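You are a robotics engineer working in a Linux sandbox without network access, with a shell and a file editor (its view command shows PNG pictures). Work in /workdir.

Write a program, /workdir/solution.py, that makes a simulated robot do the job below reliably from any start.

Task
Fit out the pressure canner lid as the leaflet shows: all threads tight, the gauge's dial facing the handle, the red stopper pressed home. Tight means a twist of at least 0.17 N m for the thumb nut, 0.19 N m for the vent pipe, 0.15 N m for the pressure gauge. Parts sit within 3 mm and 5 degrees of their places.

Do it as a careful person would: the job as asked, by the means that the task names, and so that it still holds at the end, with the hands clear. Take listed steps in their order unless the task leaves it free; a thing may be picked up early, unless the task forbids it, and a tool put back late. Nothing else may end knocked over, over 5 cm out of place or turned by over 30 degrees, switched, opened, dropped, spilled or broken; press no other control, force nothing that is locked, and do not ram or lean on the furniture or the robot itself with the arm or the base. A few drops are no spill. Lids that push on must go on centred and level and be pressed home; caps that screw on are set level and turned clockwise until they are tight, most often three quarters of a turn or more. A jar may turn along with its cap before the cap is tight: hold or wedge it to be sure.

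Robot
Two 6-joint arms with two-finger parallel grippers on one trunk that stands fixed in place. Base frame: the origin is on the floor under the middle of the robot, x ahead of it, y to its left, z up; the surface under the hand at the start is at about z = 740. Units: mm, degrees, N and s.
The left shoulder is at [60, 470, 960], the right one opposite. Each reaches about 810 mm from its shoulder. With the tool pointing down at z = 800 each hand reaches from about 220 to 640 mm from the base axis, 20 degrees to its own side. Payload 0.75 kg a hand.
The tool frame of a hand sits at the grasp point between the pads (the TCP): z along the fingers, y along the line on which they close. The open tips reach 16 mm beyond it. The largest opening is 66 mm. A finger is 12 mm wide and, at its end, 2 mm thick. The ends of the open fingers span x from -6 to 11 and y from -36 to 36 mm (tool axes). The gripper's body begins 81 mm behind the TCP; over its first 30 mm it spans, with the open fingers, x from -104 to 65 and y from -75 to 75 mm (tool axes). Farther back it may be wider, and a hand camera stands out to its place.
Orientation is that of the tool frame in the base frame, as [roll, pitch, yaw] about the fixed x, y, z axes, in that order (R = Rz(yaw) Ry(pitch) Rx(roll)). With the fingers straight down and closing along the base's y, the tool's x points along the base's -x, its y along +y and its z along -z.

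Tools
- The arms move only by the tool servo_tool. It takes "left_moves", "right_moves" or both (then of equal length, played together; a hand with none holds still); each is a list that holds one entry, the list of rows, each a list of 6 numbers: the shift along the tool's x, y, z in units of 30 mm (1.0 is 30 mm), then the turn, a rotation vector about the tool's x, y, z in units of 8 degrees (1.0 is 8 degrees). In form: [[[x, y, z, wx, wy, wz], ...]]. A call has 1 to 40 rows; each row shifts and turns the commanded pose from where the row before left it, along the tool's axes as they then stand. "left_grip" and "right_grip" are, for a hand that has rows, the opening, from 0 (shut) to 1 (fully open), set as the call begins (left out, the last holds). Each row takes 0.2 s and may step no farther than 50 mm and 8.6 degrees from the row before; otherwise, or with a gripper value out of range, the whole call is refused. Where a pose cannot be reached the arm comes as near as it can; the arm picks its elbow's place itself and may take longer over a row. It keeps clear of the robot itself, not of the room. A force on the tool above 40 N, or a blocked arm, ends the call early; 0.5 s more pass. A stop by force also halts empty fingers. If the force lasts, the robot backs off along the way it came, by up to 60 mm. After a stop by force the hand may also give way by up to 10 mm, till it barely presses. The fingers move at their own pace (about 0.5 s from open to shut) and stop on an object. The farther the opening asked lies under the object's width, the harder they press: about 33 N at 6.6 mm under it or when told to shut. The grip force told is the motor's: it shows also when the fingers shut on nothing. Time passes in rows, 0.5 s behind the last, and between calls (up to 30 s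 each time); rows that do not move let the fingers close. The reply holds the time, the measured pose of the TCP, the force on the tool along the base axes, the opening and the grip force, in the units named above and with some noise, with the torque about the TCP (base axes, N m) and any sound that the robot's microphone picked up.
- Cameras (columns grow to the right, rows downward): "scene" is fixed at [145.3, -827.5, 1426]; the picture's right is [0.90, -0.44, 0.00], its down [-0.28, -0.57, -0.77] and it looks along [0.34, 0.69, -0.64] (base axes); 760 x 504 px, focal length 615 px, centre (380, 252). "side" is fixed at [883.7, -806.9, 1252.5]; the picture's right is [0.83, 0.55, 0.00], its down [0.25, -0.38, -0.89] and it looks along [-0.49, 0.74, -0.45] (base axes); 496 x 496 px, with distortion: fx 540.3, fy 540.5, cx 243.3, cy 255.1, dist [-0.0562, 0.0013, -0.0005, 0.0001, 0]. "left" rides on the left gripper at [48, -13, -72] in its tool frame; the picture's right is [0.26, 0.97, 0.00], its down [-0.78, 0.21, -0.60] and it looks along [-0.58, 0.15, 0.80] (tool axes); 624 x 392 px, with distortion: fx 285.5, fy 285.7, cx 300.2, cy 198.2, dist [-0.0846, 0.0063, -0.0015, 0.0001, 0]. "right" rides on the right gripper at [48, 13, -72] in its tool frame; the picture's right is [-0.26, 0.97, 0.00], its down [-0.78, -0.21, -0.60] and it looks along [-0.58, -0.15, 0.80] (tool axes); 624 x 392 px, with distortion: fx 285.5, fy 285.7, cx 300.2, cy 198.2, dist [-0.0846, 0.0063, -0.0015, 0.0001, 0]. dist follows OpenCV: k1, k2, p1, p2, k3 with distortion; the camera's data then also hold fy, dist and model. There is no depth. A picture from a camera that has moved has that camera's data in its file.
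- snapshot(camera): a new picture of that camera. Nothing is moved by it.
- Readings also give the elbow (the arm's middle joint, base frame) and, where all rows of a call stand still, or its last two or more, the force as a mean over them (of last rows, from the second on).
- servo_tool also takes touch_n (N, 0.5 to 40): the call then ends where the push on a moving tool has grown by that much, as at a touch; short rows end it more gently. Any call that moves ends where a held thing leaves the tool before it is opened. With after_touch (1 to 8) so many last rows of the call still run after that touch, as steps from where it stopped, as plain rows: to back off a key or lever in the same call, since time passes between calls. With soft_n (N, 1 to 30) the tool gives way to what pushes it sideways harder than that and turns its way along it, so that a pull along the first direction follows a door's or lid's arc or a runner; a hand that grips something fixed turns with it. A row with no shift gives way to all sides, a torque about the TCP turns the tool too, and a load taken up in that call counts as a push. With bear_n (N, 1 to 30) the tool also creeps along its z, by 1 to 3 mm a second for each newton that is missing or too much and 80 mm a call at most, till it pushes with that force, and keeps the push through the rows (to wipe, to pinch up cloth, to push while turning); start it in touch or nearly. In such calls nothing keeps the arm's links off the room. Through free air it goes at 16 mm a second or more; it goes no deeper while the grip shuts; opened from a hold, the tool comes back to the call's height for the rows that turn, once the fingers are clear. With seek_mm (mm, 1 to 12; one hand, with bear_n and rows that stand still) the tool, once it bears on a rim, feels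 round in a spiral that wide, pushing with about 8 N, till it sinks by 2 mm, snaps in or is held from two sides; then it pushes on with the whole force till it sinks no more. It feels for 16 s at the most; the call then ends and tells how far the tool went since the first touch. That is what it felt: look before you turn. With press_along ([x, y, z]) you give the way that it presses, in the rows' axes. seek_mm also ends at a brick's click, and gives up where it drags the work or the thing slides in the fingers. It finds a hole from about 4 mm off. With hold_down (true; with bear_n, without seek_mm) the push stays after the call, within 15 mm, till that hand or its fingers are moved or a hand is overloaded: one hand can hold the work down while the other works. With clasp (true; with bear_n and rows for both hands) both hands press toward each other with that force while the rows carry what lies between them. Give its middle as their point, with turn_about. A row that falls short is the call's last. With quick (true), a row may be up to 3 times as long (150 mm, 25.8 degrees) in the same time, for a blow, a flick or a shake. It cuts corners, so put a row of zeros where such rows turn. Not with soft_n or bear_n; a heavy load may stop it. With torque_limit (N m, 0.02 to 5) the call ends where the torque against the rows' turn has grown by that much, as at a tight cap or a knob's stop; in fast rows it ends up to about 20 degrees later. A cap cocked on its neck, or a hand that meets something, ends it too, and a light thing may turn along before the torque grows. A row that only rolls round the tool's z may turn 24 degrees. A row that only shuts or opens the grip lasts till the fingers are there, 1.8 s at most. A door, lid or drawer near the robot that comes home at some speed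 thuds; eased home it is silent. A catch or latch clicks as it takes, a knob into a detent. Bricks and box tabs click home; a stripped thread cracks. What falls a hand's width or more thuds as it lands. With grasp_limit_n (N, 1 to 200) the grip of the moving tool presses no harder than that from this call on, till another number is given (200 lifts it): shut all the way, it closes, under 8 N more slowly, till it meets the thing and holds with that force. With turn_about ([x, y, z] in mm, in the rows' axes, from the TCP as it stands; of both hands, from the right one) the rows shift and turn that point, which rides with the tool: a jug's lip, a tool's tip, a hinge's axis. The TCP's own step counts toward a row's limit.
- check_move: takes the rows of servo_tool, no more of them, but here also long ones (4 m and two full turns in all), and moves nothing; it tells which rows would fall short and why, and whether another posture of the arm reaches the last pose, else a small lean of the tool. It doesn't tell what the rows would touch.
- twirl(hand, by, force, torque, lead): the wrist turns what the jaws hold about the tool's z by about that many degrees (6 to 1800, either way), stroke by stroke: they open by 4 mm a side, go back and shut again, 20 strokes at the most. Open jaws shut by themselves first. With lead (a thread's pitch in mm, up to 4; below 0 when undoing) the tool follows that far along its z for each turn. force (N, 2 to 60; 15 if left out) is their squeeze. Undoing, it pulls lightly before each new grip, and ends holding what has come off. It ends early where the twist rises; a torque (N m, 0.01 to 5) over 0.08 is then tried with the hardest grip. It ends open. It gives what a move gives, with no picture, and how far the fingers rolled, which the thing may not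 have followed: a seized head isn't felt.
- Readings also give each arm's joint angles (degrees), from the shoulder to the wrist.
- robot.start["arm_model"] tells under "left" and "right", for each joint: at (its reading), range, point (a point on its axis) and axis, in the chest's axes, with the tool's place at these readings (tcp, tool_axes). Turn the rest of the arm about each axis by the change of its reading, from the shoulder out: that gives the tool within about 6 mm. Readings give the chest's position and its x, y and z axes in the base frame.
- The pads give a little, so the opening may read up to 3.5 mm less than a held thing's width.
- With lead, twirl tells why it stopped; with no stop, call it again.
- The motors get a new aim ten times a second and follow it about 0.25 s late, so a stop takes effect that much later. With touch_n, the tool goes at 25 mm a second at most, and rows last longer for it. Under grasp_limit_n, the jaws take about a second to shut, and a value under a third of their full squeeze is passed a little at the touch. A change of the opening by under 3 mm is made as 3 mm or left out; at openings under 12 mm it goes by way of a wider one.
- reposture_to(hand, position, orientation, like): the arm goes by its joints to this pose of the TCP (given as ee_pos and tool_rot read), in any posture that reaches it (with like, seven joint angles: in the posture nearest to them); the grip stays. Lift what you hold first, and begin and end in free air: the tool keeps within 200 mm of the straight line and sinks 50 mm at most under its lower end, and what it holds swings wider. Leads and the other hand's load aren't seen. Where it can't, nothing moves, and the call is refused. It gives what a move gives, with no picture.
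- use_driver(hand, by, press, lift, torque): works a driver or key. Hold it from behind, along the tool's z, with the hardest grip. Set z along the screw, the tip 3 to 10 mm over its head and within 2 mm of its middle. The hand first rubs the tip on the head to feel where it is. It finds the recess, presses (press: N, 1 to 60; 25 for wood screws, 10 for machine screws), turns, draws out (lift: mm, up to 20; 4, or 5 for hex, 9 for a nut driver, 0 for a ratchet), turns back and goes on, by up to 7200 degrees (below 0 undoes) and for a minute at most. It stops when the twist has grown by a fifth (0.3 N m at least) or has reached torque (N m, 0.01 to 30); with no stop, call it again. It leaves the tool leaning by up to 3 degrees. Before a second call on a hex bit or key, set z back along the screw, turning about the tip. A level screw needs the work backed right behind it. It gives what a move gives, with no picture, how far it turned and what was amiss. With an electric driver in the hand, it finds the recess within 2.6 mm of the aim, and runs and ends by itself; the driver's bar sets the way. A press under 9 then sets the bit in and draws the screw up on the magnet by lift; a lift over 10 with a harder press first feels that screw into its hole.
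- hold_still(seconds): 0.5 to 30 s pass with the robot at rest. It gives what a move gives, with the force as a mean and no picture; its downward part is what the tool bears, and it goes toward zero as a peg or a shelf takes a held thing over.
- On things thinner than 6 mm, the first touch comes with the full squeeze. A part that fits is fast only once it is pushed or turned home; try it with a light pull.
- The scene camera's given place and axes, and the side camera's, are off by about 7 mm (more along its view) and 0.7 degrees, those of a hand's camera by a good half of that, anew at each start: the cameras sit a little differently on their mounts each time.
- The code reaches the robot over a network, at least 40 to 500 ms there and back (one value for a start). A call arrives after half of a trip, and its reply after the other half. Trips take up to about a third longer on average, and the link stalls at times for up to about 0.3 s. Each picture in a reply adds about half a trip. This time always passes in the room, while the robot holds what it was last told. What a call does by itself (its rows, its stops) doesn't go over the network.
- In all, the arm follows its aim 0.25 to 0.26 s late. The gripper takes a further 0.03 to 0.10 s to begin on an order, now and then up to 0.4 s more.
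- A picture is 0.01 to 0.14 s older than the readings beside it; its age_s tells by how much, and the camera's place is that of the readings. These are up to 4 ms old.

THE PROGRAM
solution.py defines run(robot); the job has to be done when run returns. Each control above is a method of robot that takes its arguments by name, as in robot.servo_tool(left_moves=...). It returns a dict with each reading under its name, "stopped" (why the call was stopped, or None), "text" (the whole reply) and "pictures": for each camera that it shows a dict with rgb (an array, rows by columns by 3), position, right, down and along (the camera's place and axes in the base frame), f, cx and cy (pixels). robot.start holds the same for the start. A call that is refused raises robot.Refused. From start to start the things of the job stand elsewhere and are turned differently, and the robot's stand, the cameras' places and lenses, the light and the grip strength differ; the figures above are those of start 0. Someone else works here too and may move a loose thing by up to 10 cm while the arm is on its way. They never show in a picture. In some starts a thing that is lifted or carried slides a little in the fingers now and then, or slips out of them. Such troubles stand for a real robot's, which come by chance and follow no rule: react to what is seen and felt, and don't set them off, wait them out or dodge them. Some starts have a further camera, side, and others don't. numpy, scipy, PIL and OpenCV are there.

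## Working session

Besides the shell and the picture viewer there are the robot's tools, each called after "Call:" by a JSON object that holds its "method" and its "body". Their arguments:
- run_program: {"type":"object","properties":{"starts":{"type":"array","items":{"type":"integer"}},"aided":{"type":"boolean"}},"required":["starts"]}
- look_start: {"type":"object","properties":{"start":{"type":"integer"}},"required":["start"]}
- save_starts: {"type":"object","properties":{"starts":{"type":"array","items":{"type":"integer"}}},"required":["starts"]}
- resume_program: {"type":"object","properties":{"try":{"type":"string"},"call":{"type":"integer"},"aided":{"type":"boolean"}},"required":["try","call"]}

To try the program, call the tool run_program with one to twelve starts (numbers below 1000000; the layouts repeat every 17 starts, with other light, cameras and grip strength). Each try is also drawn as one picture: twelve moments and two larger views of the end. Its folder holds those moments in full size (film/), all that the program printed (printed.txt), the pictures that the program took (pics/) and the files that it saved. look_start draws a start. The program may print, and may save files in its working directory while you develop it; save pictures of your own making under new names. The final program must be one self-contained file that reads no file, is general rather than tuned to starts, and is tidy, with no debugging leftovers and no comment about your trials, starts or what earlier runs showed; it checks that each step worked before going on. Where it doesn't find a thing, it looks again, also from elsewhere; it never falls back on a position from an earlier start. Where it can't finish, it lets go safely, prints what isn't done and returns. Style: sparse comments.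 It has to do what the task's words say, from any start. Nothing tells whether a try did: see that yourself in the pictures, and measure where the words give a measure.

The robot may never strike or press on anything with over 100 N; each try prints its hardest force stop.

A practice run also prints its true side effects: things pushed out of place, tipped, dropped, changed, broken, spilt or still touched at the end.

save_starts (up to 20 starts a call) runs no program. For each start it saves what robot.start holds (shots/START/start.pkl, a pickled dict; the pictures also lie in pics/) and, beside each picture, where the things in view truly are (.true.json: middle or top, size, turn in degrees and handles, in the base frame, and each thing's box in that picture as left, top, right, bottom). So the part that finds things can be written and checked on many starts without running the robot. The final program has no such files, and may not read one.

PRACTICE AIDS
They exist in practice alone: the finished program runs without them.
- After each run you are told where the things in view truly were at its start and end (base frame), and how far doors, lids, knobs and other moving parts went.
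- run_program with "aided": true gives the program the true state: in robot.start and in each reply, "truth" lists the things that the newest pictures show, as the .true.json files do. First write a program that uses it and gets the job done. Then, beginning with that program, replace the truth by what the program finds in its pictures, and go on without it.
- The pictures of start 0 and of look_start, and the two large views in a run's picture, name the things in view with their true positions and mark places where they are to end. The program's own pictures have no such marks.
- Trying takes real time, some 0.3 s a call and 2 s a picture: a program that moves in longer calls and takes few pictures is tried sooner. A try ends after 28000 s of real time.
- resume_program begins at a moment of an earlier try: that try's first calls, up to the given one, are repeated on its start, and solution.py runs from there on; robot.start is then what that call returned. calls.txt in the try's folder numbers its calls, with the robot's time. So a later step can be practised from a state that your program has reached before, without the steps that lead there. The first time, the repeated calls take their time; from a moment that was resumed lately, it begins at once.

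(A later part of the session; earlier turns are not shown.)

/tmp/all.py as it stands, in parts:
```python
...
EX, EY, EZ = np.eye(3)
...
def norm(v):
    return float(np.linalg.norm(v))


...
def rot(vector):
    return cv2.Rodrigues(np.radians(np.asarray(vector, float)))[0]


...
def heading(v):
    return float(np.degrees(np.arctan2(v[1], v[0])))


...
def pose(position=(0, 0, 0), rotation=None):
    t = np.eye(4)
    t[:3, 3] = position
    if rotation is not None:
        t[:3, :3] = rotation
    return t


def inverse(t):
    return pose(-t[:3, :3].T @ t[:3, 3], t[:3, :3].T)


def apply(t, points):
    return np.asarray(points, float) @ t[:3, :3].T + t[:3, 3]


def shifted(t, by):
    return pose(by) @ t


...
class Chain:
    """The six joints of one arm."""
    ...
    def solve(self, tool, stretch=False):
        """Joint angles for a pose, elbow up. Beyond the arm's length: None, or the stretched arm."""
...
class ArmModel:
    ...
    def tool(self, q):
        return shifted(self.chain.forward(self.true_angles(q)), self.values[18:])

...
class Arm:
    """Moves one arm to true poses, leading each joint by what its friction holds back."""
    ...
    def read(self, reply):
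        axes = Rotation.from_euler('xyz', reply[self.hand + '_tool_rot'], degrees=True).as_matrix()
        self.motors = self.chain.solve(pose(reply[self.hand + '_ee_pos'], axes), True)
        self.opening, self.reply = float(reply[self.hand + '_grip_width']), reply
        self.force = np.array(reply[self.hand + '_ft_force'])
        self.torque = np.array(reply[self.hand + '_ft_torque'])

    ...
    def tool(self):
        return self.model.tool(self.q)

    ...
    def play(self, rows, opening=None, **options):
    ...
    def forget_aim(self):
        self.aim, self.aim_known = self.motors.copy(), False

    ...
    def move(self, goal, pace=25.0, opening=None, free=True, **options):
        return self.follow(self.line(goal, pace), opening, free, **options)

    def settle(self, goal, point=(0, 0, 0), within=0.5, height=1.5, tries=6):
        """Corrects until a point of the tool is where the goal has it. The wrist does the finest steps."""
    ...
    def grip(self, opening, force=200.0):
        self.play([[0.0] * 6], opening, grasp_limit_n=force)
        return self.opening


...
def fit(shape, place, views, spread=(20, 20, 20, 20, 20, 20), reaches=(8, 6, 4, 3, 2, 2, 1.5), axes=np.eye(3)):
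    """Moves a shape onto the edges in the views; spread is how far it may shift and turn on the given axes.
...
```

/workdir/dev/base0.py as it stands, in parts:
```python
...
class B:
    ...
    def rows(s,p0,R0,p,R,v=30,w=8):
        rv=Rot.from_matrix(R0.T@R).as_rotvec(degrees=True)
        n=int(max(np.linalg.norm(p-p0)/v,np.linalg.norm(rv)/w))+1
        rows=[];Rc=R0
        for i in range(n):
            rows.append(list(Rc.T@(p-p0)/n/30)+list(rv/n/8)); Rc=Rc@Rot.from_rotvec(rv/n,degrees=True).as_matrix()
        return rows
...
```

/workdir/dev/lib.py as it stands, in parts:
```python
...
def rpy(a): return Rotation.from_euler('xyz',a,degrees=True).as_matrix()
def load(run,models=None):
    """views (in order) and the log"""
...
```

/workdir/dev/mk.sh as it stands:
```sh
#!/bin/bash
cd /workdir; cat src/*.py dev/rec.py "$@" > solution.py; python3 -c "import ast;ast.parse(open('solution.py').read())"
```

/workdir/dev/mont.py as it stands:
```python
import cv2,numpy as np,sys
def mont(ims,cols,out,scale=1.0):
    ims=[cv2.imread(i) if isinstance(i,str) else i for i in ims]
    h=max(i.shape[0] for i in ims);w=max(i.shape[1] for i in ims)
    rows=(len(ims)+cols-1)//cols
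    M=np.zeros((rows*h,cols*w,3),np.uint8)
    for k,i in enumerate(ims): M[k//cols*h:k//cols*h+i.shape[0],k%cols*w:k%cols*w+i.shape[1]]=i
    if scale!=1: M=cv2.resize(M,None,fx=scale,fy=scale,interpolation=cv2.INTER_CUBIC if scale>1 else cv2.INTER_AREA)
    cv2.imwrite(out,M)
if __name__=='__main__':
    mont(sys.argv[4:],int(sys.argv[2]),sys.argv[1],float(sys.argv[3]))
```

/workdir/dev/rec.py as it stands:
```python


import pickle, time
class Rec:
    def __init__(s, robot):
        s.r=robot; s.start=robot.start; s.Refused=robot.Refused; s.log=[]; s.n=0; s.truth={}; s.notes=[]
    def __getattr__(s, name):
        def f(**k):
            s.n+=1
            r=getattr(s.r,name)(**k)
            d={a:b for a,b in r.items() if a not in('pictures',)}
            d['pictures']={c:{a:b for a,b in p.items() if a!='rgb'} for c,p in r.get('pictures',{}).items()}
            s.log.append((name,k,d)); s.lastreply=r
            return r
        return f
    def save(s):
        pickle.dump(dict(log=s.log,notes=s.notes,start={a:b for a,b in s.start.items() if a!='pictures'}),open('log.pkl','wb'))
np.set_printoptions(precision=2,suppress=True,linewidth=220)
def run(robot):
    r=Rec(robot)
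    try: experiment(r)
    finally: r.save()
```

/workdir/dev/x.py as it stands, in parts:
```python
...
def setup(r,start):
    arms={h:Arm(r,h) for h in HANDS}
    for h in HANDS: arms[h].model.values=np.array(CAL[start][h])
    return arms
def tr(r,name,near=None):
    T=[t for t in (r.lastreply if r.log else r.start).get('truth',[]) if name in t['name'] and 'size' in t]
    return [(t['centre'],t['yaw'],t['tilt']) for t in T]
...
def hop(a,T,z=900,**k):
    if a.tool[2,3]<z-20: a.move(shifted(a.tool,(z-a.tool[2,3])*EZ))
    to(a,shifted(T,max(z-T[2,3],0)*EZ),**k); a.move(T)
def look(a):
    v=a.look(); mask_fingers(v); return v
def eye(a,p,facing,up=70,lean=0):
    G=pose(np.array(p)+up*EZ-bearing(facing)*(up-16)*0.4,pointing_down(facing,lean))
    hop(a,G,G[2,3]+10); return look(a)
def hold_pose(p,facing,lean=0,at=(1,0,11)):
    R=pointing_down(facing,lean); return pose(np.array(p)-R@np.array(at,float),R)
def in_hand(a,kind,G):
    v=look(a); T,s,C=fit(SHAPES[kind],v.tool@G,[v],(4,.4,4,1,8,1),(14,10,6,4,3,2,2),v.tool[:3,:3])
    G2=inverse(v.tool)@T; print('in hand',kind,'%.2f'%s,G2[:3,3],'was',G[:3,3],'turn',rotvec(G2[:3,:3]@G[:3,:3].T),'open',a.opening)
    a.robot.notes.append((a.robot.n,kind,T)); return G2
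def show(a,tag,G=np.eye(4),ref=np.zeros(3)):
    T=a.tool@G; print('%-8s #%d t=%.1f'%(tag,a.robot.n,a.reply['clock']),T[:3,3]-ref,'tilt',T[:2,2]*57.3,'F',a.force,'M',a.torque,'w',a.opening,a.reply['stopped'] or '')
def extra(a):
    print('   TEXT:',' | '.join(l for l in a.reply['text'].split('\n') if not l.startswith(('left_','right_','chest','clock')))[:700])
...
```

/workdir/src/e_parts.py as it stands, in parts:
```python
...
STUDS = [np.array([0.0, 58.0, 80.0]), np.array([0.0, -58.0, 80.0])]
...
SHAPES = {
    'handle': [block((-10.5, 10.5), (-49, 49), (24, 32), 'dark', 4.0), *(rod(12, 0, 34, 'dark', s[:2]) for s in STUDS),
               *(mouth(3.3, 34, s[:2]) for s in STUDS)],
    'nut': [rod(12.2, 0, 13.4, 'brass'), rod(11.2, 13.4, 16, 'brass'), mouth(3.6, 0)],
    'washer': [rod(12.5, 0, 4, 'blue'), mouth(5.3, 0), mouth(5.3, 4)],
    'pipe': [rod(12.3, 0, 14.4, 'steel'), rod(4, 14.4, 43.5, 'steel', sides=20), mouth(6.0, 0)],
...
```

```bash
cd /workdir && cat >> dev/x.py <<'E'
def resume(r,start):
    arms=setup(r,start)
    for a in arms.values(): a.aim_known=False
    return arms
def locate(a,kind,T,facings=(0,-70),spread=(8,8,3,.1,.1,.1),h=10,up=50):
    vs=[eye(a,apply(T,[0,0,h]),f,up) for f in facings]
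    T,s,_=fit(SHAPES[kind],T,vs,spread,(12,8,6,4,3,2,2)); print(kind,'at %.2f'%s,T[:3,3],T[:3,2]); return T
def pick(a,kind,P,T,opening=40,force=200,back=25,up=70):
    pre=shifted(T,-back*T[:3,2]); hop(a,pre,max(pre[2,3],830),opening=opening); a.settle(pre,within=1,height=3,tries=2); a.move(T,6); a.settle(T,(0,0,12),.8,1,3); show(a,'pre',ref=T[:3,3])
    G=inverse(a.tool)@P; a.grip(0,force); show(a,'shut',ref=T[:3,3]); a.move(shifted(a.tool,up*EZ)); return in_hand(a,kind,G)
def upright(p,G,facing):
    """tool pose that has the part upright at p, camera facing so"""
    R=np.linalg.inv(G[:3,:3]); x=-R[:,0]
    return pose(p,rot((facing-heading(x))*EZ))@inverse(G)
def insert(a,kind,G,p,facing,steps,z=880):
    hop(a,upright(p+20*EZ,G,facing),z); a.move(upright(p+5*EZ,G,facing),6); a.settle(upright(p+5*EZ,G,facing),G[:3,3],.6,2.5); G=in_hand(a,kind,G); show(a,'above',G,p)
    for dz in steps:
        a.move(upright(p+dz*EZ,G,facing),1.5,free=False); show(a,'down%g'%dz,G,p)
    return in_hand(a,kind,G)
def call(a,name,**k):
    a.read(getattr(a.robot,name)(hand=a.hand,**k)); a.forget_aim(); extra(a)
LID7=pose([406.95,19.9,741.5],rot(.55*EZ))
E
cat > dev/e7.py <<'E'
def experiment(r):
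    arms=resume(r,7); a=arms['left']; lid=LID7
    P=locate(a,'nut',pose([310,368,751.5]))
    G=pick(a,'nut',P,hold_pose(apply(P,[0,0,8]),0,0,(0,0,11)))
    p=apply(lid,STUDS[0])
    G=insert(a,'nut',G,p,-45,(1,-2,-5,-8))
    call(a,'twirl',by=180,force=10,lead=1.0); show(a,'twirl',G,p); look(a); print(tr(r,'nut'))
    for k in range(3):
        call(a,'twirl',by=720,force=10,lead=1.0,torque=0.25); show(a,'twirl',G,p); look(a); print(tr(r,'nut'))
    a.move(shifted(a.tool,50*EZ)); look(a); print(tr(r,'nut'))
E
dev/mk.sh dev/x.py dev/e7.py
```

```text
(no output)
```

Call:
{"method": "resume_program", "body": {"try": "006_start7", "call": 52, "aided": true}}

```text
start 7: the program ran to its end; ended at 94 s after 39 calls; force stops 0; side effects: none; picture: runs/007_start7/film.png
truly, at the start (base frame, mm): canner lid middle [406.0, 19.0, 780.0], turned -90.0 degrees; bridge handle middle [550.0, 289.0, 763.0], turned 38.0 degrees; sealing washer middle [375.0, 310.0, 759.0], turned -90.0 degrees; sealing washer middle [375.0, 250.0, 759.0], turned -90.0 degrees; pressure regulator middle [281.0, -238.0, 773.0], turned 161.0 degrees; weight ring middle [399.0, -377.0, 755.0], turned 94.0 degrees; weight ring middle [328.0, -378.0, 755.0], turned 89.0 degrees; thumb nut middle [310.0, 368.0, 758.0], turned 61.0 degrees; thumb nut middle [265.0, 349.0, 758.0], turned 159.0 degrees; vent pipe middle [445.0, 373.0, 759.0], turned 67.0 degrees; pressure gauge middle [512.0, -240.0, 761.0], turned 114.0 degrees; safety stopper middle [328.0, 404.0, 751.0], turned -178.0 degrees; canner parts board middle [405.0, 280.0, 751.0], turned -90.0 degrees; canner lid leaflet middle [684.0, -34.0, 873.0], turned -88.0 degrees; canner parts board middle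 [403.0, -277.0, 749.0], turned -94.0 degrees
truly, at the end (base frame, mm): canner lid middle [406.0, 18.0, 780.0], turned -90.0 degrees; bridge handle middle [406.0, 19.0, 793.0], turned -90.0 degrees; sealing washer middle [375.0, 310.0, 759.0], turned -90.0 degrees; sealing washer middle [375.0, 250.0, 759.0], turned -90.0 degrees; pressure regulator middle [281.0, -238.0, 773.0], turned 161.0 degrees; weight ring middle [399.0, -377.0, 755.0], turned 94.0 degrees; weight ring middle [328.0, -378.0, 755.0], turned 89.0 degrees; thumb nut middle [342.0, 316.0, 758.0], turned 50.0 degrees; thumb nut middle [265.0, 349.0, 758.0], turned 159.0 degrees; vent pipe middle [445.0, 373.0, 759.0], turned 67.0 degrees; pressure gauge middle [512.0, -240.0, 761.0], turned 114.0 degrees; safety stopper middle [328.0, 404.0, 751.0], turned -178.0 degrees; canner parts board middle [405.0, 280.0, 751.0], turned -90.0 degrees; canner lid leaflet middle [684.0, -34.0, 873.0], turned -88.0 degrees; canner parts board middle [403.0, -277.0, 749.0], turned -94.0 degrees; blue t-shirt middle [585.0, -566.0, 768.0], its own corners (two of the hem, then the upper outer ends) [[522.0, -548.0, 742.0], [551.0, -635.0, 742.0], [581.0, -662.0, 741.0], [541.0, -484.0, 741.0]], the middle of its top edge [685.0, -587.0, 742.0], 20% lying open
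nut at 0.05 [309.42 366.43 751.69] [0. 0. 1.]
pre      #10 t=65.7 [-0.07 -0.17 -0.93] tilt [0.06 0.06] F [ 2.5 -0.8  4.3] M [0.1  0.31 0.04] w 40.0 
shut     #11 t=66.7 [-0.66  0.32 -2.13] tilt [-0.13  0.07] F [-1.3  1.4  2.5] M [-0.09 -0.11  0.02] w 0.0 
in hand nut 0.00 [-0.05  0.15 18.07] was [-0.05  0.15 18.07] turn [-0.  0. -0.] open 0.0
in hand nut 0.33 [ 1.64  0.12 20.62] was [-0.05  0.15 18.07] turn [ 0.02 -1.05 -0.  ] open 0.0
above    #24 t=78.2 [-3.35  1.48 -1.46] tilt [-0.73  0.22] F [ 3.4 -4.5 -2.1] M [0.2  0.3  0.04] w 0.0 
down1    #25 t=79.8 [ 1.86 -0.57  3.39] tilt [-0.51  0.28] F [-10.9  11.3   0.5] M [-0.25 -0.23  0.03] w 0.0 
down-2   #26 t=81.1 [ 0.16 -2.22 -0.19] tilt [-0.36  0.42] F [ 1.6 -1.3  3.7] M [0.2  0.26 0.  ] w 0.0 
down-5   #27 t=82.5 [ 0.08 -0.33 -4.05] tilt [0.12 0.05] F [-1.9  1.1  9.6] M [0.27 0.32 0.03] w 0.0 
down-8   #28 t=83.7 [ 0.67 -0.67 -4.19] tilt [-0.38  0.  ] F [ 4.5 -6.  12.5] M [0.26 0.36 0.08] w 0.0 
in hand nut 0.30 [ 4.06 -0.02 23.23] was [ 1.64  0.12 20.62] turn [-0.05  7.61  0.01] open 0.0
   TEXT: fingers rolled: 0.0 | strokes: 0 | stopped: the jaws are shut, and hold nothing
twirl    #30 t=86.0 [-1.32  0.98 -6.48] tilt [ 5.08 -5.46] F [ 0.7 -0.4  2.9] M [-0.12 -0.03  0.06] w 0.0 the jaws are shut, and hold nothing
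[([342.0, 316.0, 758.0], 50.0, 0), ([265.0, 349.0, 758.0], 159.0, 0)]
   TEXT: fingers rolled: 0.0 | strokes: 0 | stopped: the jaws are shut, and hold nothing
twirl    #32 t=88.2 [-1.2   0.98 -6.5 ] tilt [ 5.01 -5.41] F [ 1.7 -1.1  2.8] M [-0.07  0.05  0.07] w 0.0 the jaws are shut, and hold nothing
[([342.0, 316.0, 758.0], 50.0, 0), ([265.0, 349.0, 758.0], 159.0, 0)]
   TEXT: fingers rolled: 0.0 | strokes: 0 | stopped: the jaws are shut, and hold nothing
twirl    #34 t=90.4 [-1.19  0.98 -6.5 ] tilt [ 5.   -5.42] F [ 1.2 -1.1  3.3] M [-0.04  0.02  0.06] w 0.0 the jaws are shut, and hold nothing
[([342.0, 316.0, 758.0], 50.0, 0), ([265.0, 349.0, 758.0], 159.0, 0)]
   TEXT: fingers rolled: 0.0 | strokes: 0 | stopped: the jaws are shut, and hold nothing
twirl    #36 t=92.7 [-1.28  0.99 -6.5 ] tilt [ 4.99 -5.43] F [ 0.7 -1.2  3.2] M [-0.06  0.08  0.07] w 0.0 the jaws are shut, and hold nothing
[([342.0, 316.0, 758.0], 50.0, 0), ([265.0, 349.0, 758.0], 159.0, 0)]
[([342.0, 316.0, 758.0], 50.0, 0), ([265.0, 349.0, 758.0], 159.0, 0)]
```

```bash
cd /workdir && cat >> dev/x.py <<'E'
def now(a,name,near):
    """truth after a look near a place"""
    eye(a,np.array([near[0],near[1],760.]),0,110); T=tr(a.robot,name); print(T)
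    return np.array(min(T,key=lambda t:norm(np.array(t[0][:2])-near[:2]))[0])
E
cat > dev/e7.py <<'E'
def experiment(r):
    arms=resume(r,7); a=arms['left']; lid=LID7
    c=now(a,'nut',[265,349])
    P=locate(a,'nut',pose(c-[0,0,6.5]))
    G=pick(a,'nut',P,hold_pose(apply(P,[0,0,8]),0,0,(0,0,11)))
    p=apply(lid,STUDS[0])
    G=insert(a,'nut',G,p,-45,(1,-2,-5,-8))
    call(a,'twirl',by=180,force=10,lead=1.0); show(a,'twirl',G,p); look(a); print(tr(r,'nut'))
    for k in range(3):
        call(a,'twirl',by=720,force=10,lead=1.0,torque=0.25); show(a,'twirl',G,p); look(a); print(tr(r,'nut'))
    a.move(shifted(a.tool,50*EZ)); look(a); print(tr(r,'nut'))
E
dev/mk.sh dev/x.py dev/e7.py
```

```text
(no output)
```

Call:
{"method": "resume_program", "body": {"try": "006_start7", "call": 52, "aided": true}}

```text
start 7: the program ran to its end; ended at 238 s after 41 calls; force stops 0; side effects: canner nut1 is still touched; picture: runs/008_start7/film.png
truly, at the start (base frame, mm): canner lid middle [406.0, 19.0, 780.0], turned -90.0 degrees; bridge handle middle [550.0, 289.0, 763.0], turned 38.0 degrees; sealing washer middle [375.0, 310.0, 759.0], turned -90.0 degrees; sealing washer middle [375.0, 250.0, 759.0], turned -90.0 degrees; pressure regulator middle [281.0, -238.0, 773.0], turned 161.0 degrees; weight ring middle [399.0, -377.0, 755.0], turned 94.0 degrees; weight ring middle [328.0, -378.0, 755.0], turned 89.0 degrees; thumb nut middle [310.0, 368.0, 758.0], turned 61.0 degrees; thumb nut middle [265.0, 349.0, 758.0], turned 159.0 degrees; vent pipe middle [445.0, 373.0, 759.0], turned 67.0 degrees; pressure gauge middle [512.0, -240.0, 761.0], turned 114.0 degrees; safety stopper middle [328.0, 404.0, 751.0], turned -178.0 degrees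; canner parts board middle [405.0, 280.0, 751.0], turned -90.0 degrees; canner lid leaflet middle [684.0, -34.0, 873.0], turned -88.0 degrees; canner parts board middle [403.0, -277.0, 749.0], turned -94.0 degrees
truly, at the end (base frame, mm): canner lid middle [396.0, 24.0, 789.0], turned -85.0 degrees; bridge handle middle [396.0, 23.0, 802.0], turned -85.0 degrees; sealing washer middle [375.0, 310.0, 759.0], turned -90.0 degrees; sealing washer middle [375.0, 250.0, 759.0], turned -90.0 degrees; pressure regulator middle [281.0, -238.0, 773.0], turned 161.0 degrees; weight ring middle [399.0, -377.0, 755.0], turned 94.0 degrees; weight ring middle [328.0, -378.0, 755.0], turned 89.0 degrees; thumb nut middle [310.0, 368.0, 758.0], turned 61.0 degrees; thumb nut middle [392.0, 78.0, 835.0], turned -108.0 degrees; vent pipe middle [445.0, 373.0, 759.0], turned 67.0 degrees; pressure gauge middle [512.0, -240.0, 761.0], turned 114.0 degrees; safety stopper middle [328.0, 404.0, 751.0], turned -178.0 degrees; canner parts board middle [405.0, 280.0, 751.0], turned -90.0 degrees; canner lid leaflet middle [684.0, -34.0, 873.0], turned -88.0 degrees; canner parts board middle [403.0, -277.0, 749.0], turned -94.0 degrees; blue t-shirt middle [585.0, -566.0, 768.0], its own corners (two of the hem, then the upper outer ends) [[522.0, -548.0, 742.0], [551.0, -635.0, 742.0], [581.0, -662.0, 741.0], [541.0, -484.0, 741.0]], the middle of its top edge [685.0, -587.0, 742.0], 20% lying open
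[([310.0, 368.0, 758.0], 61.0, 0), ([265.0, 349.0, 758.0], 159.0, 0)]
nut at 0.65 [264.78 349.97 749.79] [0. 0. 1.]
pre      #15 t=69.6 [-0.06 -0.51  0.06] tilt [ 0.28 -0.38] F [ 3.  -2.1 -6.6] M [ 0.19  0.27 -0.05] w 40.0 
shut     #16 t=70.6 [-0.14 -1.51  0.36] tilt [ 0.37 -0.58] F [ 4.7 -2.  -0.1] M [ 0.18  0.29 -0.06] w 23.4 
in hand nut 0.66 [-1.87  0.6  20.7 ] was [ 0.03  0.64 19.06] turn [-0.03 -1.47  0.  ] open 23.4
in hand nut 0.69 [-1.71  0.57 20.9 ] was [-1.87  0.6  20.7 ] turn [ 0.02  1.32 -0.  ] open 23.4
above    #26 t=79.6 [-1.69 -0.56  0.58] tilt [ 1.17 -0.98] F [ 2.9 -3.4  3. ] M [ 0.31  0.19 -0.05] w 23.4 
down1    #27 t=80.8 [-1.57  0.7  -3.53] tilt [ 0.32 -0.25] F [ 10.6 -14.6  -1. ] M [0.22 0.2  0.01] w 23.4 
down-2   #28 t=81.8 [ 2.92 -0.66 -1.91] tilt [-0.36  0.34] F [-2.2  2.2 -3.1] M [ 0.16  0.27 -0.01] w 23.4 
down-5   #29 t=82.9 [ 0.89  0.5  -5.12] tilt [-0.02  0.11] F [ 4.3 -3.7  4.7] M [ 0.29  0.14 -0.03] w 23.4 
down-8   #30 t=84.1 [ 1.33 -0.07 -7.72] tilt [-0.38  0.06] F [ 2.6 -3.8  8.4] M [0.26 0.34 0.09] w 23.4 
in hand nut 0.70 [-2.1   0.46 20.87] was [-1.71  0.57 20.9 ] turn [-0.12  0.29  0.  ] open 23.4
   TEXT: fingers rolled: 153.0 | strokes: 5 | stopped: the arm has no room for the strokes
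twirl    #32 t=117.4 [-3.61  1.03 -5.85] tilt [-0.48  0.43] F [0.  0.  0.4] M [-0.02  0.17  0.09] w 23.9 the arm has no room for the strokes
[([310.0, 368.0, 758.0], 61.0, 0), ([406.0, 77.0, 824.0], -34.0, 0)]
   TEXT: fingers rolled: 421.0 | strokes: 7
twirl    #34 t=180.1 [-1.83  1.01 -6.26] tilt [-0.64  0.21] F [ 4.5 -5.9  0.2] M [0.17 0.33 0.02] w 38.0 
[([310.0, 368.0, 758.0], 61.0, 0), ([406.0, 77.0, 822.0], -93.0, 0)]
   TEXT: fingers rolled: 3.0 | strokes: 3 | stopped: the arm has no room for the strokes
twirl    #36 t=203.7 [-3.62  3.06 -7.93] tilt [-0.91 -0.64] F [ 6.  -4.6  2. ] M [0.11 0.31 0.05] w 24.2 the arm has no room for the strokes
[([310.0, 368.0, 758.0], 61.0, 0), ([406.0, 77.0, 822.0], -93.0, 0)]
   TEXT: fingers rolled: 15.0 | strokes: 3 | stopped: the arm has no room for the strokes
twirl    #38 t=236.3 [-4.56  4.08 -8.86] tilt [-1.3  -1.26] F [  9.2 -10.    4. ] M [0.17 0.31 0.07] w 24.7 the arm has no room for the strokes
[([310.0, 368.0, 758.0], 61.0, 0), ([406.0, 77.0, 822.0], -107.0, 0)]
[([310.0, 368.0, 758.0], 61.0, 0), ([392.0, 78.0, 835.0], -108.0, 4)]
```

```bash
cd /workdir && head -3 runs/008_start7/calls.txt | cut -c1-200; tail -14 runs/008_start7/calls.txt | cut -c1-160; ls runs/008_start7/pics runs/008_start7/film; python3 - <<'E'
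exec(open('/workdir/dev/lib.py').read())
L=pickle.load(open('runs/008_start7/log.pkl','rb'))
for n,(name,k,d) in enumerate(L['log']):
    if n>28 and 'left_joint angles' in d: print(n+1,name,d['left_joint angles'])
fs=sorted(glob.glob('runs/008_start7/pics/*left.png'))
mont(fs[-8:-2],3,'v/a.png')
E
```

```text
1 2.5 s servo_tool
2 5.7 s servo_tool
3 8.4 s servo_tool
80 81.8 s servo_tool
81 82.9 s servo_tool
82 84.1 s servo_tool
83 84.2 s snapshot
84 117.4 s twirl
85 117.5 s snapshot
86 180.1 s twirl
87 180.2 s snapshot
88 203.7 s twirl
89 203.8 s snapshot
90 236.3 s twirl
91 236.4 s snapshot
92 237.7 s servo_tool
93 237.8 s snapshot
runs/008_start7/film:
00_52s.png
01_57s.png
02_64s.png
03_70s.png
04_75s.png
05_81s.png
06_81s.png
07_117s.png
08_180s.png
09_204s.png
10_236s.png
11_238s.png

runs/008_start7/pics:
063_left.json
063_left.png
066_left.json
066_left.png
070_left.json
070_left.png
073_left.json
073_left.png
084_left.json
084_left.png
093_left.json
093_left.png
099_left.json
099_left.png
102_left.json
102_left.png
105_left.json
105_left.png
108_left.json
108_left.png
111_left.json
111_left.png
113_left.json
113_left.png
30 servo_tool [49.0, 41.7, 0.0, 70.4, -1.0, 67.5, 1.3]
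32 twirl [49.3, 41.9, 0.0, 69.8, -1.5, 68.4, -152.5]
34 twirl [49.3, 42.0, 0.0, 69.5, -1.7, 68.5, -150.4]
36 twirl [49.7, 42.0, 0.0, 69.8, -2.8, 68.5, -175.3]
38 twirl [50.0, 42.0, 0.0, 70.1, -3.5, 68.5, -175.4]
40 servo_tool [51.1, 42.0, 0.0, 67.6, -3.2, 75.2, -175.4]
```

View /workdir/v/a.png

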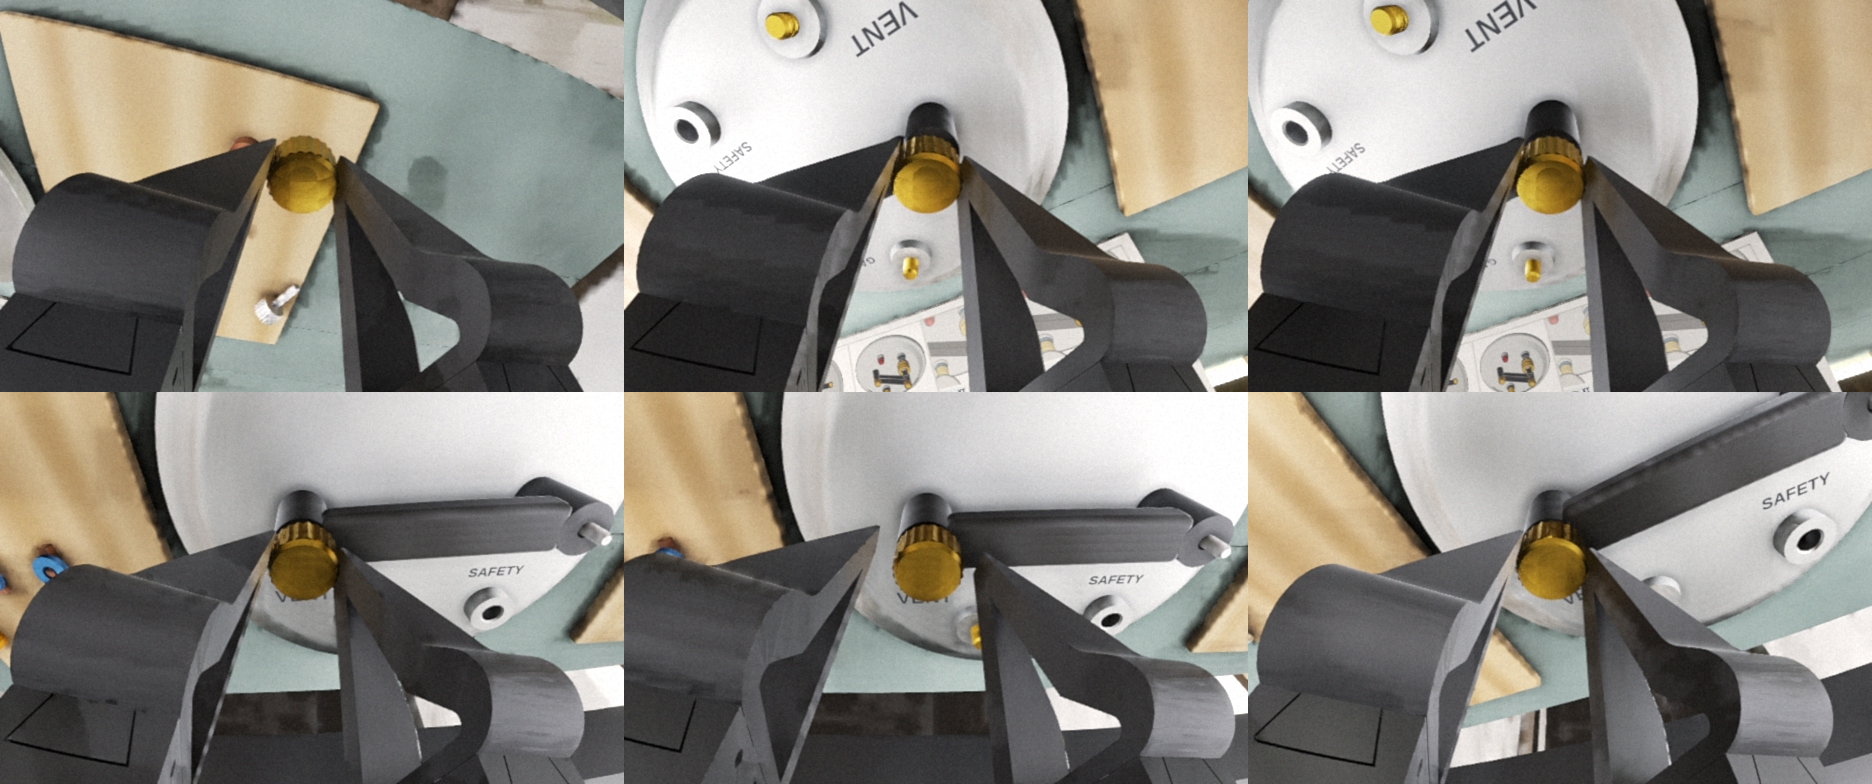

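```bash
cd /workdir && cat >> dev/x.py <<'E'
def roll(a,deg,pace=23,**k):
    n=int(abs(deg)/pace)+1; s=a.play([[0,0,0,0,0,deg/n/8]]*n,**k)
    if s: a.aim[5]=a.motors[5]
    else: a.aim[5]-=a.side*deg
    return s
def turnpos(a): return -a.side*a.motors[5]
def sounds(a):
    return [l for l in a.reply['text'].split('\n') if 'sound' in l.lower() or 'heard' in l.lower()]
E
cat > dev/e8.py <<'E'
def experiment(r):
    arms=resume(r,7); a=arms['left']; lid=LID7 if 0 else None
E
cat > dev/e8.py <<'E'
def experiment(r):
    a=Arm.__new__(Arm)
    d=r.servo_tool(left_moves=[[[0.]*6]]); r.start=d
    arms=resume(r,7); a=arms['left']; look(a)
    total=0; done=False
    for stroke in range(9):
        o=''
        while turnpos(a)<130 and not done:
            t0=turnpos(a); step=30 if abs(a.torque[2])<0.11 else 5
            roll(a,step,8); total+=turnpos(a)-t0
            o+=' %d:%.2f'%(total,a.torque[2])+str(sounds(a) or '')
            if abs(a.torque[2])>0.8 or sounds(a): done=True
            if r.n>150: done=True
        look(a); print(o,'z %.1f'%a.tool[2,3],a.opening,tr(r,'nut')[-1],tr(r,'canner lid')[0])
        if done: break
        a.grip(40); roll(a,-150-turnpos(a)); a.grip(0)
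    extra(a); a.grip(45); a.move(shifted(a.tool,50*EZ)); look(a); print(tr(r,'nut'))
E
dev/mk.sh dev/x.py dev/e8.py
```

```text
(no output)
```

Call:
{"method": "resume_program", "body": {"try": "008_start7", "call": 82, "aided": true}}

```text
start 7: the program ran to its end; ended at 264 s after 137 calls; force stops 0; side effects: none; picture: runs/009_start7/film.png
truly, at the start (base frame, mm): canner lid middle [406.0, 19.0, 780.0], turned -90.0 degrees; bridge handle middle [550.0, 289.0, 763.0], turned 38.0 degrees; sealing washer middle [375.0, 310.0, 759.0], turned -90.0 degrees; sealing washer middle [375.0, 250.0, 759.0], turned -90.0 degrees; pressure regulator middle [281.0, -238.0, 773.0], turned 161.0 degrees; weight ring middle [399.0, -377.0, 755.0], turned 94.0 degrees; weight ring middle [328.0, -378.0, 755.0], turned 89.0 degrees; thumb nut middle [310.0, 368.0, 758.0], turned 61.0 degrees; thumb nut middle [265.0, 349.0, 758.0], turned 159.0 degrees; vent pipe middle [445.0, 373.0, 759.0], turned 67.0 degrees; pressure gauge middle [512.0, -240.0, 761.0], turned 114.0 degrees; safety stopper middle [328.0, 404.0, 751.0], turned -178.0 degrees; canner parts board middle [405.0, 280.0, 751.0], turned -90.0 degrees; canner lid leaflet middle [684.0, -34.0, 873.0], turned -88.0 degrees; canner parts board middle [403.0, -277.0, 749.0], turned -94.0 degrees
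truly, at the end (base frame, mm): canner lid middle [425.0, -10.0, 780.0], turned -92.0 degrees; bridge handle middle [425.0, -10.0, 793.0], turned -93.0 degrees; sealing washer middle [375.0, 310.0, 759.0], turned -90.0 degrees; sealing washer middle [375.0, 250.0, 759.0], turned -90.0 degrees; pressure regulator middle [281.0, -238.0, 773.0], turned 161.0 degrees; weight ring middle [399.0, -377.0, 755.0], turned 94.0 degrees; weight ring middle [328.0, -378.0, 755.0], turned 89.0 degrees; thumb nut middle [310.0, 368.0, 758.0], turned 61.0 degrees; thumb nut middle [427.0, 48.0, 818.0], turned 117.0 degrees; vent pipe middle [445.0, 373.0, 759.0], turned 67.0 degrees; pressure gauge middle [512.0, -240.0, 761.0], turned 114.0 degrees; safety stopper middle [328.0, 404.0, 751.0], turned -178.0 degrees; canner parts board middle [405.0, 280.0, 751.0], turned -90.0 degrees; canner lid leaflet middle [684.0, -34.0, 873.0], turned -88.0 degrees; canner parts board middle [403.0, -277.0, 749.0], turned -94.0 degrees; blue t-shirt middle [585.0, -566.0, 768.0], its own corners (two of the hem, then the upper outer ends) [[522.0, -548.0, 742.0], [551.0, -635.0, 742.0], [581.0, -662.0, 741.0], [541.0, -484.0, 741.0]], the middle of its top edge [685.0, -587.0, 742.0], 20% lying open
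 29:0.09 59:0.09 89:0.08 119:0.01 149:0.08 z 834.5 23.4 ([406.0, 77.0, 824.0], -32.0, 0) ([406.0, 19.0, 780.0], -90.0, 0)
 179:0.05 209:0.10 239:0.01 269:0.10 299:0.03 329:0.02 359:0.06 389:0.09 419:0.00 449:0.05 z 830.6 23.4 ([404.0, 78.0, 823.0], 28.0, 0) ([405.0, 20.0, 780.0], -89.0, 0)
 479:0.06 508:-0.02 538:0.06 568:0.07 599:0.08 629:0.08 659:0.03 689:0.02 718:0.12 724:0.00 754:0.07 z 829.3 23.1 ([404.0, 78.0, 822.0], 84.0, 0) ([405.0, 20.0, 780.0], -89.0, 0)
 783:0.08 813:0.04 843:0.07 873:0.03 903:0.04 933:0.08 963:0.09 993:0.03 1023:0.07 1053:0.10 z 828.4 23.4 ([403.0, 78.0, 821.0], 146.0, 0) ([404.0, 21.0, 780.0], -89.0, 0)
 1082:0.06 1112:0.06 1142:0.06 1172:0.07 1202:0.06 1232:0.06 1262:0.05 1292:0.06 1322:0.12 1327:0.15 1331:0.18 1336:0.28 z 828.0 23.1 ([403.0, 79.0, 820.0], -136.0, 0) ([404.0, 21.0, 780.0], -89.0, 0)
 1365:0.11 1370:0.06 1400:0.05 1430:0.04 1460:0.03 1490:0.09 1520:0.03 1550:0.02 1580:0.03 1610:0.09 1640:0.09 z 828.1 23.9 ([403.0, 79.0, 819.0], -78.0, 0) ([404.0, 21.0, 780.0], -89.0, 0)
 1669:0.02 1699:0.06 1729:0.01 1759:0.11 1764:0.11 1769:0.09 1799:0.07 1829:0.07 1859:0.10 1889:0.06 1919:0.09 1949:0.09 z 828.2 23.9 ([403.0, 79.0, 819.0], -27.0, 0) ([404.0, 21.0, 780.0], -89.0, 0)
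 1979:0.03 2009:0.05 2038:0.08 2069:0.10 2098:0.08 2128:0.08 2157:0.29 2161:0.42 2166:0.41 2172:0.33 2178:0.07 2207:0.17 2213:0.21 2219:0.00 2248:0.05 z 829.0 0.0 ([396.0, 81.0, 818.0], 137.0, 0) ([399.0, 23.0, 780.0], -87.0, 0)
 2278:0.01 2308:0.02 2338:0.02 2368:0.00 2398:-0.02 2428:0.01 2458:-0.03 2488:-0.02 2518:-0.02 2548:-0.05 z 828.7 0.0 ([425.0, 49.0, 818.0], 118.0, 0) ([423.0, -9.0, 780.0], -92.0, 0)
   TEXT: left joints allow a turn about the tool's z of: [320.0, -20.0]
[([310.0, 368.0, 758.0], 61.0, 0), ([427.0, 48.0, 818.0], 117.0, 0)]
```

```bash
cd /workdir && python3 - <<'E'
exec(open('/workdir/dev/lib.py').read())
L=pickle.load(open('runs/009_start7/log.pkl','rb'))
ch=Chain('left'); cum=0; rows=[]
for n,(name,k,d) in enumerate(L['log']):
    if name!='servo_tool': continue
    cum+=np.sum(k['left_moves'][0],0)[5]*8
    q=ch.solve(pose(d['left_ee_pos'],rpy(d['left_tool_rot'])),True)
    yaw=-(q[5]+q[3]*np.cos(np.radians(q[4])))
    rows.append((n+1,cum,cum+d['left_joint angles'][6],cum-yaw,d['left_ft_torque'][2],*d['left_ft_force'],d['left_grip_width'],d['left_finger_force'],*d['left_ee_pos']))
R=np.array(rows); R[:,2]-=R[1,2]; R[:,3]-=R[1,3]
np.set_printoptions(linewidth=200,precision=2)
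print(R[1:12]); print(R[60:72]); print(R[96:113])
print(L['log'][5][2]['text'])
E
```

```text
[[   3.     30.      0.      0.      0.09    7.4    -7.6     9.4    23.4    33.3   406.     76.8   832.1 ]
 [   4.     60.     -0.2    -0.08    0.09    2.6    -3.6     6.7    23.4    32.7   406.2    76.8   832.1 ]
 [   5.     90.     -0.3    -0.32    0.08    4.9    -6.9     9.5    23.4    33.2   406.7    76.5   832.2 ]
 [   6.    120.     -0.2    -0.19    0.01    0.8    -0.9     3.2    23.4    33.3   406.6    76.3   832.2 ]
 [   7.    150.     -0.3    -0.21    0.08    1.7    -3.1     4.7    23.4    33.2   406.7    76.2   831.8 ]
 [   9.    150.     -0.6    -0.62    0.05   -2.9     3.3     1.6    40.3     0.    405.9    77.3   831.2 ]
 [  10.   -148.87   -0.87   -0.84    0.01   -6.5     7.      2.     40.3     0.    404.9    78.5   828.6 ]
 [  11.   -148.87   -0.37   -0.36    0.01   -0.5     3.      4.3    23.4    32.8   405.3    78.7   828.6 ]
 [  12.   -118.87   -0.17   -0.1     0.05    0.3     0.4     1.6    23.4    32.7   406.4    78.8   828.6 ]
 [  13.    -88.87   -0.07   -0.      0.1    -1.1     2.2     0.3    23.4    33.5   406.9    78.4   828.6 ]
 [  14.    -58.87   -0.37   -0.3     0.01   -5.1     5.3     0.1    23.4    33.1   407.3    77.7   828.4 ]]
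[[  66.    136.2     0.9     1.      0.28    0.1    -1.5    -0.4    23.1    32.8   403.3    77.7   825.2 ]
 [  68.    136.2    -0.5    -0.41    0.05   -0.9     1.1     0.5    40.3     0.    403.4    77.8   825.2 ]
 [  69.   -148.62   -1.32   -1.29   -0.03   -4.1     4.8    -0.2    40.3     0.    402.8    77.7   825.3 ]
 [  70.   -148.62   -1.12   -1.08   -0.01   -7.8    10.7    -0.3    23.9    33.5   403.2    78.3   825.3 ]
 [  71.   -118.62   -0.12    0.04    0.11   -1.8     2.6    -1.     23.9    32.8   403.4    78.4   825.3 ]
 [  72.   -113.62   -0.02    0.03    0.06   -1.9     2.8    -0.5    23.9    33.3   403.5    78.3   825.3 ]
 [  73.    -83.62   -0.02    0.01    0.05   -1.3     1.8     0.5    23.9    32.9   403.7    78.2   825.3 ]
 [  74.    -53.62   -0.02    0.03    0.04    2.     -3.1    -0.4    23.9    32.8   403.7    78.    825.2 ]
 [  75.    -23.62   -0.42   -0.25    0.03    2.     -1.7    -0.3    23.9    33.1   403.7    77.8   825.2 ]
 [  76.      6.38   -0.32   -0.25    0.09    5.8    -8.5     1.2    23.9    33.3   403.7    77.5   825.1 ]
 [  77.     36.38   -0.42   -0.34    0.03   -0.5    -0.4     1.3    23.9    33.4   403.5    77.4   825.  ]
 [  78.     66.38   -0.22   -0.14    0.02    0.9    -1.8     0.1    23.9    32.8   403.2    77.4   825.1 ]]
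[[ 105.    -28.48   -0.08   -0.04    0.1    -0.2     0.1     1.     23.4    33.2   403.     77.8   825.2 ]
 [ 106.      1.52    0.12    0.17    0.08   -1.1     0.3     0.     23.4    32.8   402.9    77.8   825.2 ]
 [ 107.     31.52    0.12    0.26    0.08   -0.4    -1.9     0.6    23.4    32.6   402.9    77.8   825.2 ]
 [ 108.     61.52    1.62    1.65    0.29    2.3    -4.8     2.2    23.4    32.7   402.9    77.9   825.2 ]
 [ 109.     66.52    2.22    2.25    0.42   -0.7    -0.7     1.     23.4    32.7   403.     78.1   825.2 ]
 [ 110.     71.52    2.12    2.15    0.41    0.2    -1.1     1.7    23.7    32.5   403.4    78.9   825.1 ]
 [ 111.     76.52    1.62    1.65    0.33   -4.5     4.8    -0.5    23.9    33.    403.9    79.8   825.2 ]
 [ 112.     81.52    0.22    0.12    0.07    6.3    -6.9     5.3    23.4    33.    405.3    80.7   825.1 ]
 [ 113.    111.52    1.12    0.96    0.17    2.6     1.     -0.5    20.3    33.4   410.5    82.4   825.3 ]
 [ 114.    116.52    1.02    0.82    0.21    3.1    -0.7    -0.7    19.5    32.8   411.     82.5   825.4 ]
 [ 115.    121.52   -0.38   -0.59    0.     -5.4     5.9    -1.1     0.     25.9   413.7    85.7   825.4 ]
 [ 116.    151.52    0.42    0.12    0.05   -1.7     2.8    -0.4     0.     25.6   414.6    85.9   826.  ]
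 [ 118.    151.52    0.02   -0.24   -0.02   -1.4     2.3    -0.2    40.      0.    414.6    85.8   826.1 ]
 [ 119.   -148.18   -0.58   -0.66    0.06   -7.      8.9    -0.9    40.      0.1   415.1    88.    826.4 ]
 [ 120.   -148.18    0.02   -0.21    0.04   -0.8     2.3     0.9     0.     25.9   413.7    85.8   826.7 ]
 [ 121.   -118.18    0.22    0.08    0.01   -1.      0.1     0.7     0.     25.5   413.9    85.4   826.9 ]
 [ 122.    -88.18    0.02   -0.1     0.02   -5.9     5.3     0.8     0.     25.7   413.6    85.2   827.  ]]
clock: 90.6
left_ee_pos: [406.6, 76.3, 832.2]
left_tool_rot: [179.7, -1.1, 12.3]
left_ft_force: [0.8, -0.9, 3.2]
left_ft_torque: [0.34, 0.24, 0.01]
left_grip_width: 23.4
left_finger_force: 33.3
left_joint angles: [48.9, 41.6, 0.0, 70.5, -0.9, 67.1, -118.4]
left_elbow: [220.0, 286.1, 1144.9]
right_ee_pos: [248.3, -451.8, 1025.4]
right_tool_rot: [179.8, 0.8, 178.1]
right_ft_force: [1.2, 0.6, 0.3]
right_ft_torque: [-0.01, 0.01, -0.02]
right_grip_width: 66.0
right_finger_force: 0.0
right_joint angles: [5.4, -32.9, 0.0, 126.5, 0.1, 85.6, 7.2]
right_elbow: [-53.1, -480.9, 1244.0]
left joints allow a turn about the tool's z of: [50.0, -290.0]
chest position: [0.2, -0.1, 960.0]
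chest axes: [[1.0, 0.0, -0.0001], [0.0, 1.0, 0.0002], [0.0001, -0.0002, 1.0]]
```

```bash
cd /workdir && cat > dev/t3.py <<'E'
exec(open('/workdir/dev/lib.py').read())
run,h,a,b=sys.argv[1],sys.argv[2],int(sys.argv[3]),int(sys.argv[4])
L=pickle.load(open(glob.glob('runs/%s*'%run)[0]+'/log.pkl','rb')); ch=Chain(h)
P=lambda d:pose(d[h+'_ee_pos'],rpy(d[h+'_tool_rot']))
T=P(L['start']); qa0=q0=ch.solve(T,True)
for n,(name,k,d) in enumerate(L['log']):
    if name!='servo_tool' or h+'_moves' not in k: continue
    for r in k[h+'_moves'][0]: T=T@pose(np.array(r[:3])*30,rot(np.array(r[3:])*8))
    qa=ch.solve(T,True); q=ch.solve(P(d),True)
    if a<=n+1<=b: print('%3d %2d'%(n+1,len(k[h+'_moves'][0])),'daim',(qa-qa0)[:5],'dq',(q-q0)[:5],'lag',(qa-q)[:5])
    qa0,q0=qa,q
E
python3 dev/t3.py 006 left 12 50
```

```text
 12  1 daim [-0.   -0.73  0.   -0.01  0.  ] dq [-0.02  0.03 -0.04 -0.06  0.08] lag [-0.21 -0.77  0.7  -0.57 -0.33]
 13  1 daim [ 0.   -0.11  0.    0.57  0.02] dq [-0.02 -0.01 -0.    0.39  0.04] lag [-0.19 -0.86  0.7  -0.38 -0.34]
 14  1 daim [ 0.   -0.11 -0.   -0.46  0.01] dq [-0.04  0.01 -0.05 -0.22  0.15] lag [-0.15 -0.99  0.76 -0.62 -0.48]
 15  1 daim [-0.   -0.09 -0.    0.61  0.07] dq [ 0.02 -0.01  0.05  0.37 -0.16] lag [-0.17 -1.07  0.71 -0.38 -0.25]
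 16  1 daim [-0.   -0.13 -0.   -0.58 -0.06] dq [ 0.01 -0.03 -0.   -0.31  0.07] lag [-0.18 -1.17  0.71 -0.66 -0.38]
 17  3 daim [-0.1   3.23  0.84  1.06 -3.42] dq [-0.02  2.18  0.19  0.5  -2.56] lag [-0.26 -0.13  1.36 -0.11 -1.24]
 18  1 daim [ 0.    0.26 -0.   -0.99  0.35] dq [-0.07  0.03  0.36 -0.36 -0.28] lag [-0.19  0.11  1.01 -0.73 -0.61]
 19  1 daim [ 0.   -0.    0.    0.74 -0.45] dq [-0.02  0.02  0.08  0.44 -0.29] lag [-0.17  0.09  0.92 -0.44 -0.78]
 20  1 daim [-0.   -1.21  0.   -0.52 -0.  ] dq [ 0.02 -0.    0.59 -0.43 -0.39] lag [-0.19 -1.12  0.33 -0.52 -0.38]
 21  1 daim [-0.   -0.31  0.    0.55 -0.76] dq [-0.02 -0.03  0.01  0.28 -0.33] lag [-0.17 -1.4   0.32 -0.26 -0.82]
 22  1 daim [-0.   -0.15 -0.   -0.47  0.  ] dq [-0.04 -0.04  0.02 -0.1  -0.51] lag [-0.13 -1.51  0.29 -0.64 -0.3 ]
 23  1 daim [ 0.   -0.14  0.    0.64  0.84] dq [ 0.   -0.21  0.07  0.42  0.29] lag [-0.14 -1.45  0.23 -0.42  0.24]
 24  1 daim [0. 0. 0. 0. 0.] dq [ 0.   -0.01 -0.04 -0.03  0.41] lag [-0.14 -1.44  0.26 -0.39 -0.16]
 25  4 daim [-0.   -6.72 -4.2  -0.58 10.66] dq [ 0.03 -6.97 -2.65 -0.45  9.81] lag [-0.17 -1.18 -1.29 -0.52  0.69]
 27  1 daim [-0.   -1.43 -1.36 -0.12  2.88] dq [-0.03 -1.24 -1.89  0.02  3.19] lag [-0.14 -1.38 -0.76 -0.67  0.37]
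 28 18 daim [ 34.49  13.44 -23.44  -3.97   9.82] dq [ 34.55  11.57 -22.98  -4.77   9.59] lag [-0.2   0.49 -1.23  0.12  0.61]
 29  1 daim [-0.43  0.35 -0.24  0.62  0.12] dq [-0.33  0.56 -0.83  0.37  0.43] lag [-0.3   0.28 -0.64  0.37  0.29]
 31  3 daim [-0.13  0.88  4.    0.15 -4.02] dq [-0.18  0.63  3.64  0.07 -4.21] lag [-0.25  0.53 -0.29  0.45  0.49]
 32  1 daim [ 0.   -2.    0.    0.12  0.22] dq [-0.17 -0.01  0.08  0.4   0.39] lag [-0.08 -1.45 -0.37  0.16  0.32]
 33  1 daim [ 0.    0.   -1.25  0.34  0.33] dq [ 0.01 -0.11 -0.52 -0.03  0.35] lag [-0.09 -1.34 -1.1   0.53  0.3 ]
 34  1 daim [ 0.    1.81  0.    0.09 -0.73] dq [-0.12 -0.04 -0.09  0.33 -0.89] lag [ 0.03  0.52 -1.01  0.28  0.46]
 35  1 daim [0.   0.05 0.   0.25 0.78] dq [-0.01  0.33 -0.64  0.05  0.87] lag [ 0.04  0.23 -0.37  0.48  0.38]
 36  1 daim [-0.    0.27  0.    0.07  0.47] dq [0.01 0.06 0.03 0.21 0.59] lag [ 0.02  0.44 -0.41  0.34  0.25]
 37  1 daim [ 0.    0.03 -0.   -0.49 -0.44] dq [-0.    0.58 -0.68 -0.    0.1 ] lag [ 0.03 -0.12  0.27 -0.14 -0.28]
 39  2 daim [ 0.   -1.86  1.72 -0.   -1.29] dq [ 0.01 -0.38  1.68 -0.24 -1.5 ] lag [ 0.01 -1.6   0.31  0.09 -0.08]
 40  1 daim [-0.    0.14  0.32  0.52 -0.45] dq [ 0.03 -0.06  0.01 -0.01 -0.1 ] lag [-0.02 -1.41  0.62  0.62 -0.43]
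 41  2 daim [-0.28  1.82  0.31  0.   -0.45] dq [-0.15  0.14  0.23  0.28 -0.4 ] lag [-0.15  0.27  0.69  0.34 -0.48]
 42  3 daim [ 0.2   0.15  0.29  0.   -0.44] dq [ 0.01  0.64  0.06  0.04 -0.28] lag [ 0.05 -0.22  0.93  0.3  -0.65]
 44  2 daim [ 0.08  0.91 -0.28 -0.6  -0.25] dq [ 0.15  0.4   0.33 -0.44 -0.83] lag [-0.02  0.29  0.32  0.14 -0.07]
 45  3 daim [ 0.    0.58  0.82  0.44 -1.4 ] dq [ 0.02  0.67  0.73  0.01 -1.26] lag [-0.04  0.19  0.42  0.56 -0.2 ]
 46  3 daim [ 0.    0.64  0.7   0.01 -1.34] dq [-0.01  0.45  0.86  0.14 -1.32] lag [-0.02  0.39  0.26  0.43 -0.23]
 47  2 daim [ 0.    0.48  0.42  0.   -0.91] dq [-0.02  0.53  0.4   0.   -0.93] lag [-0.    0.35  0.28  0.43 -0.21]
 48  1 daim [ 0.    0.29  0.22  0.   -0.51] dq [-0.01  0.02 -0.04 -0.    0.02] lag [ 0.01  0.62  0.54  0.43 -0.73]
 50  1 daim [0. 0. 0. 0. 0.] dq [-0.01  0.5   0.07  0.02 -0.28] lag [ 0.01  0.12  0.47  0.41 -0.45]
```

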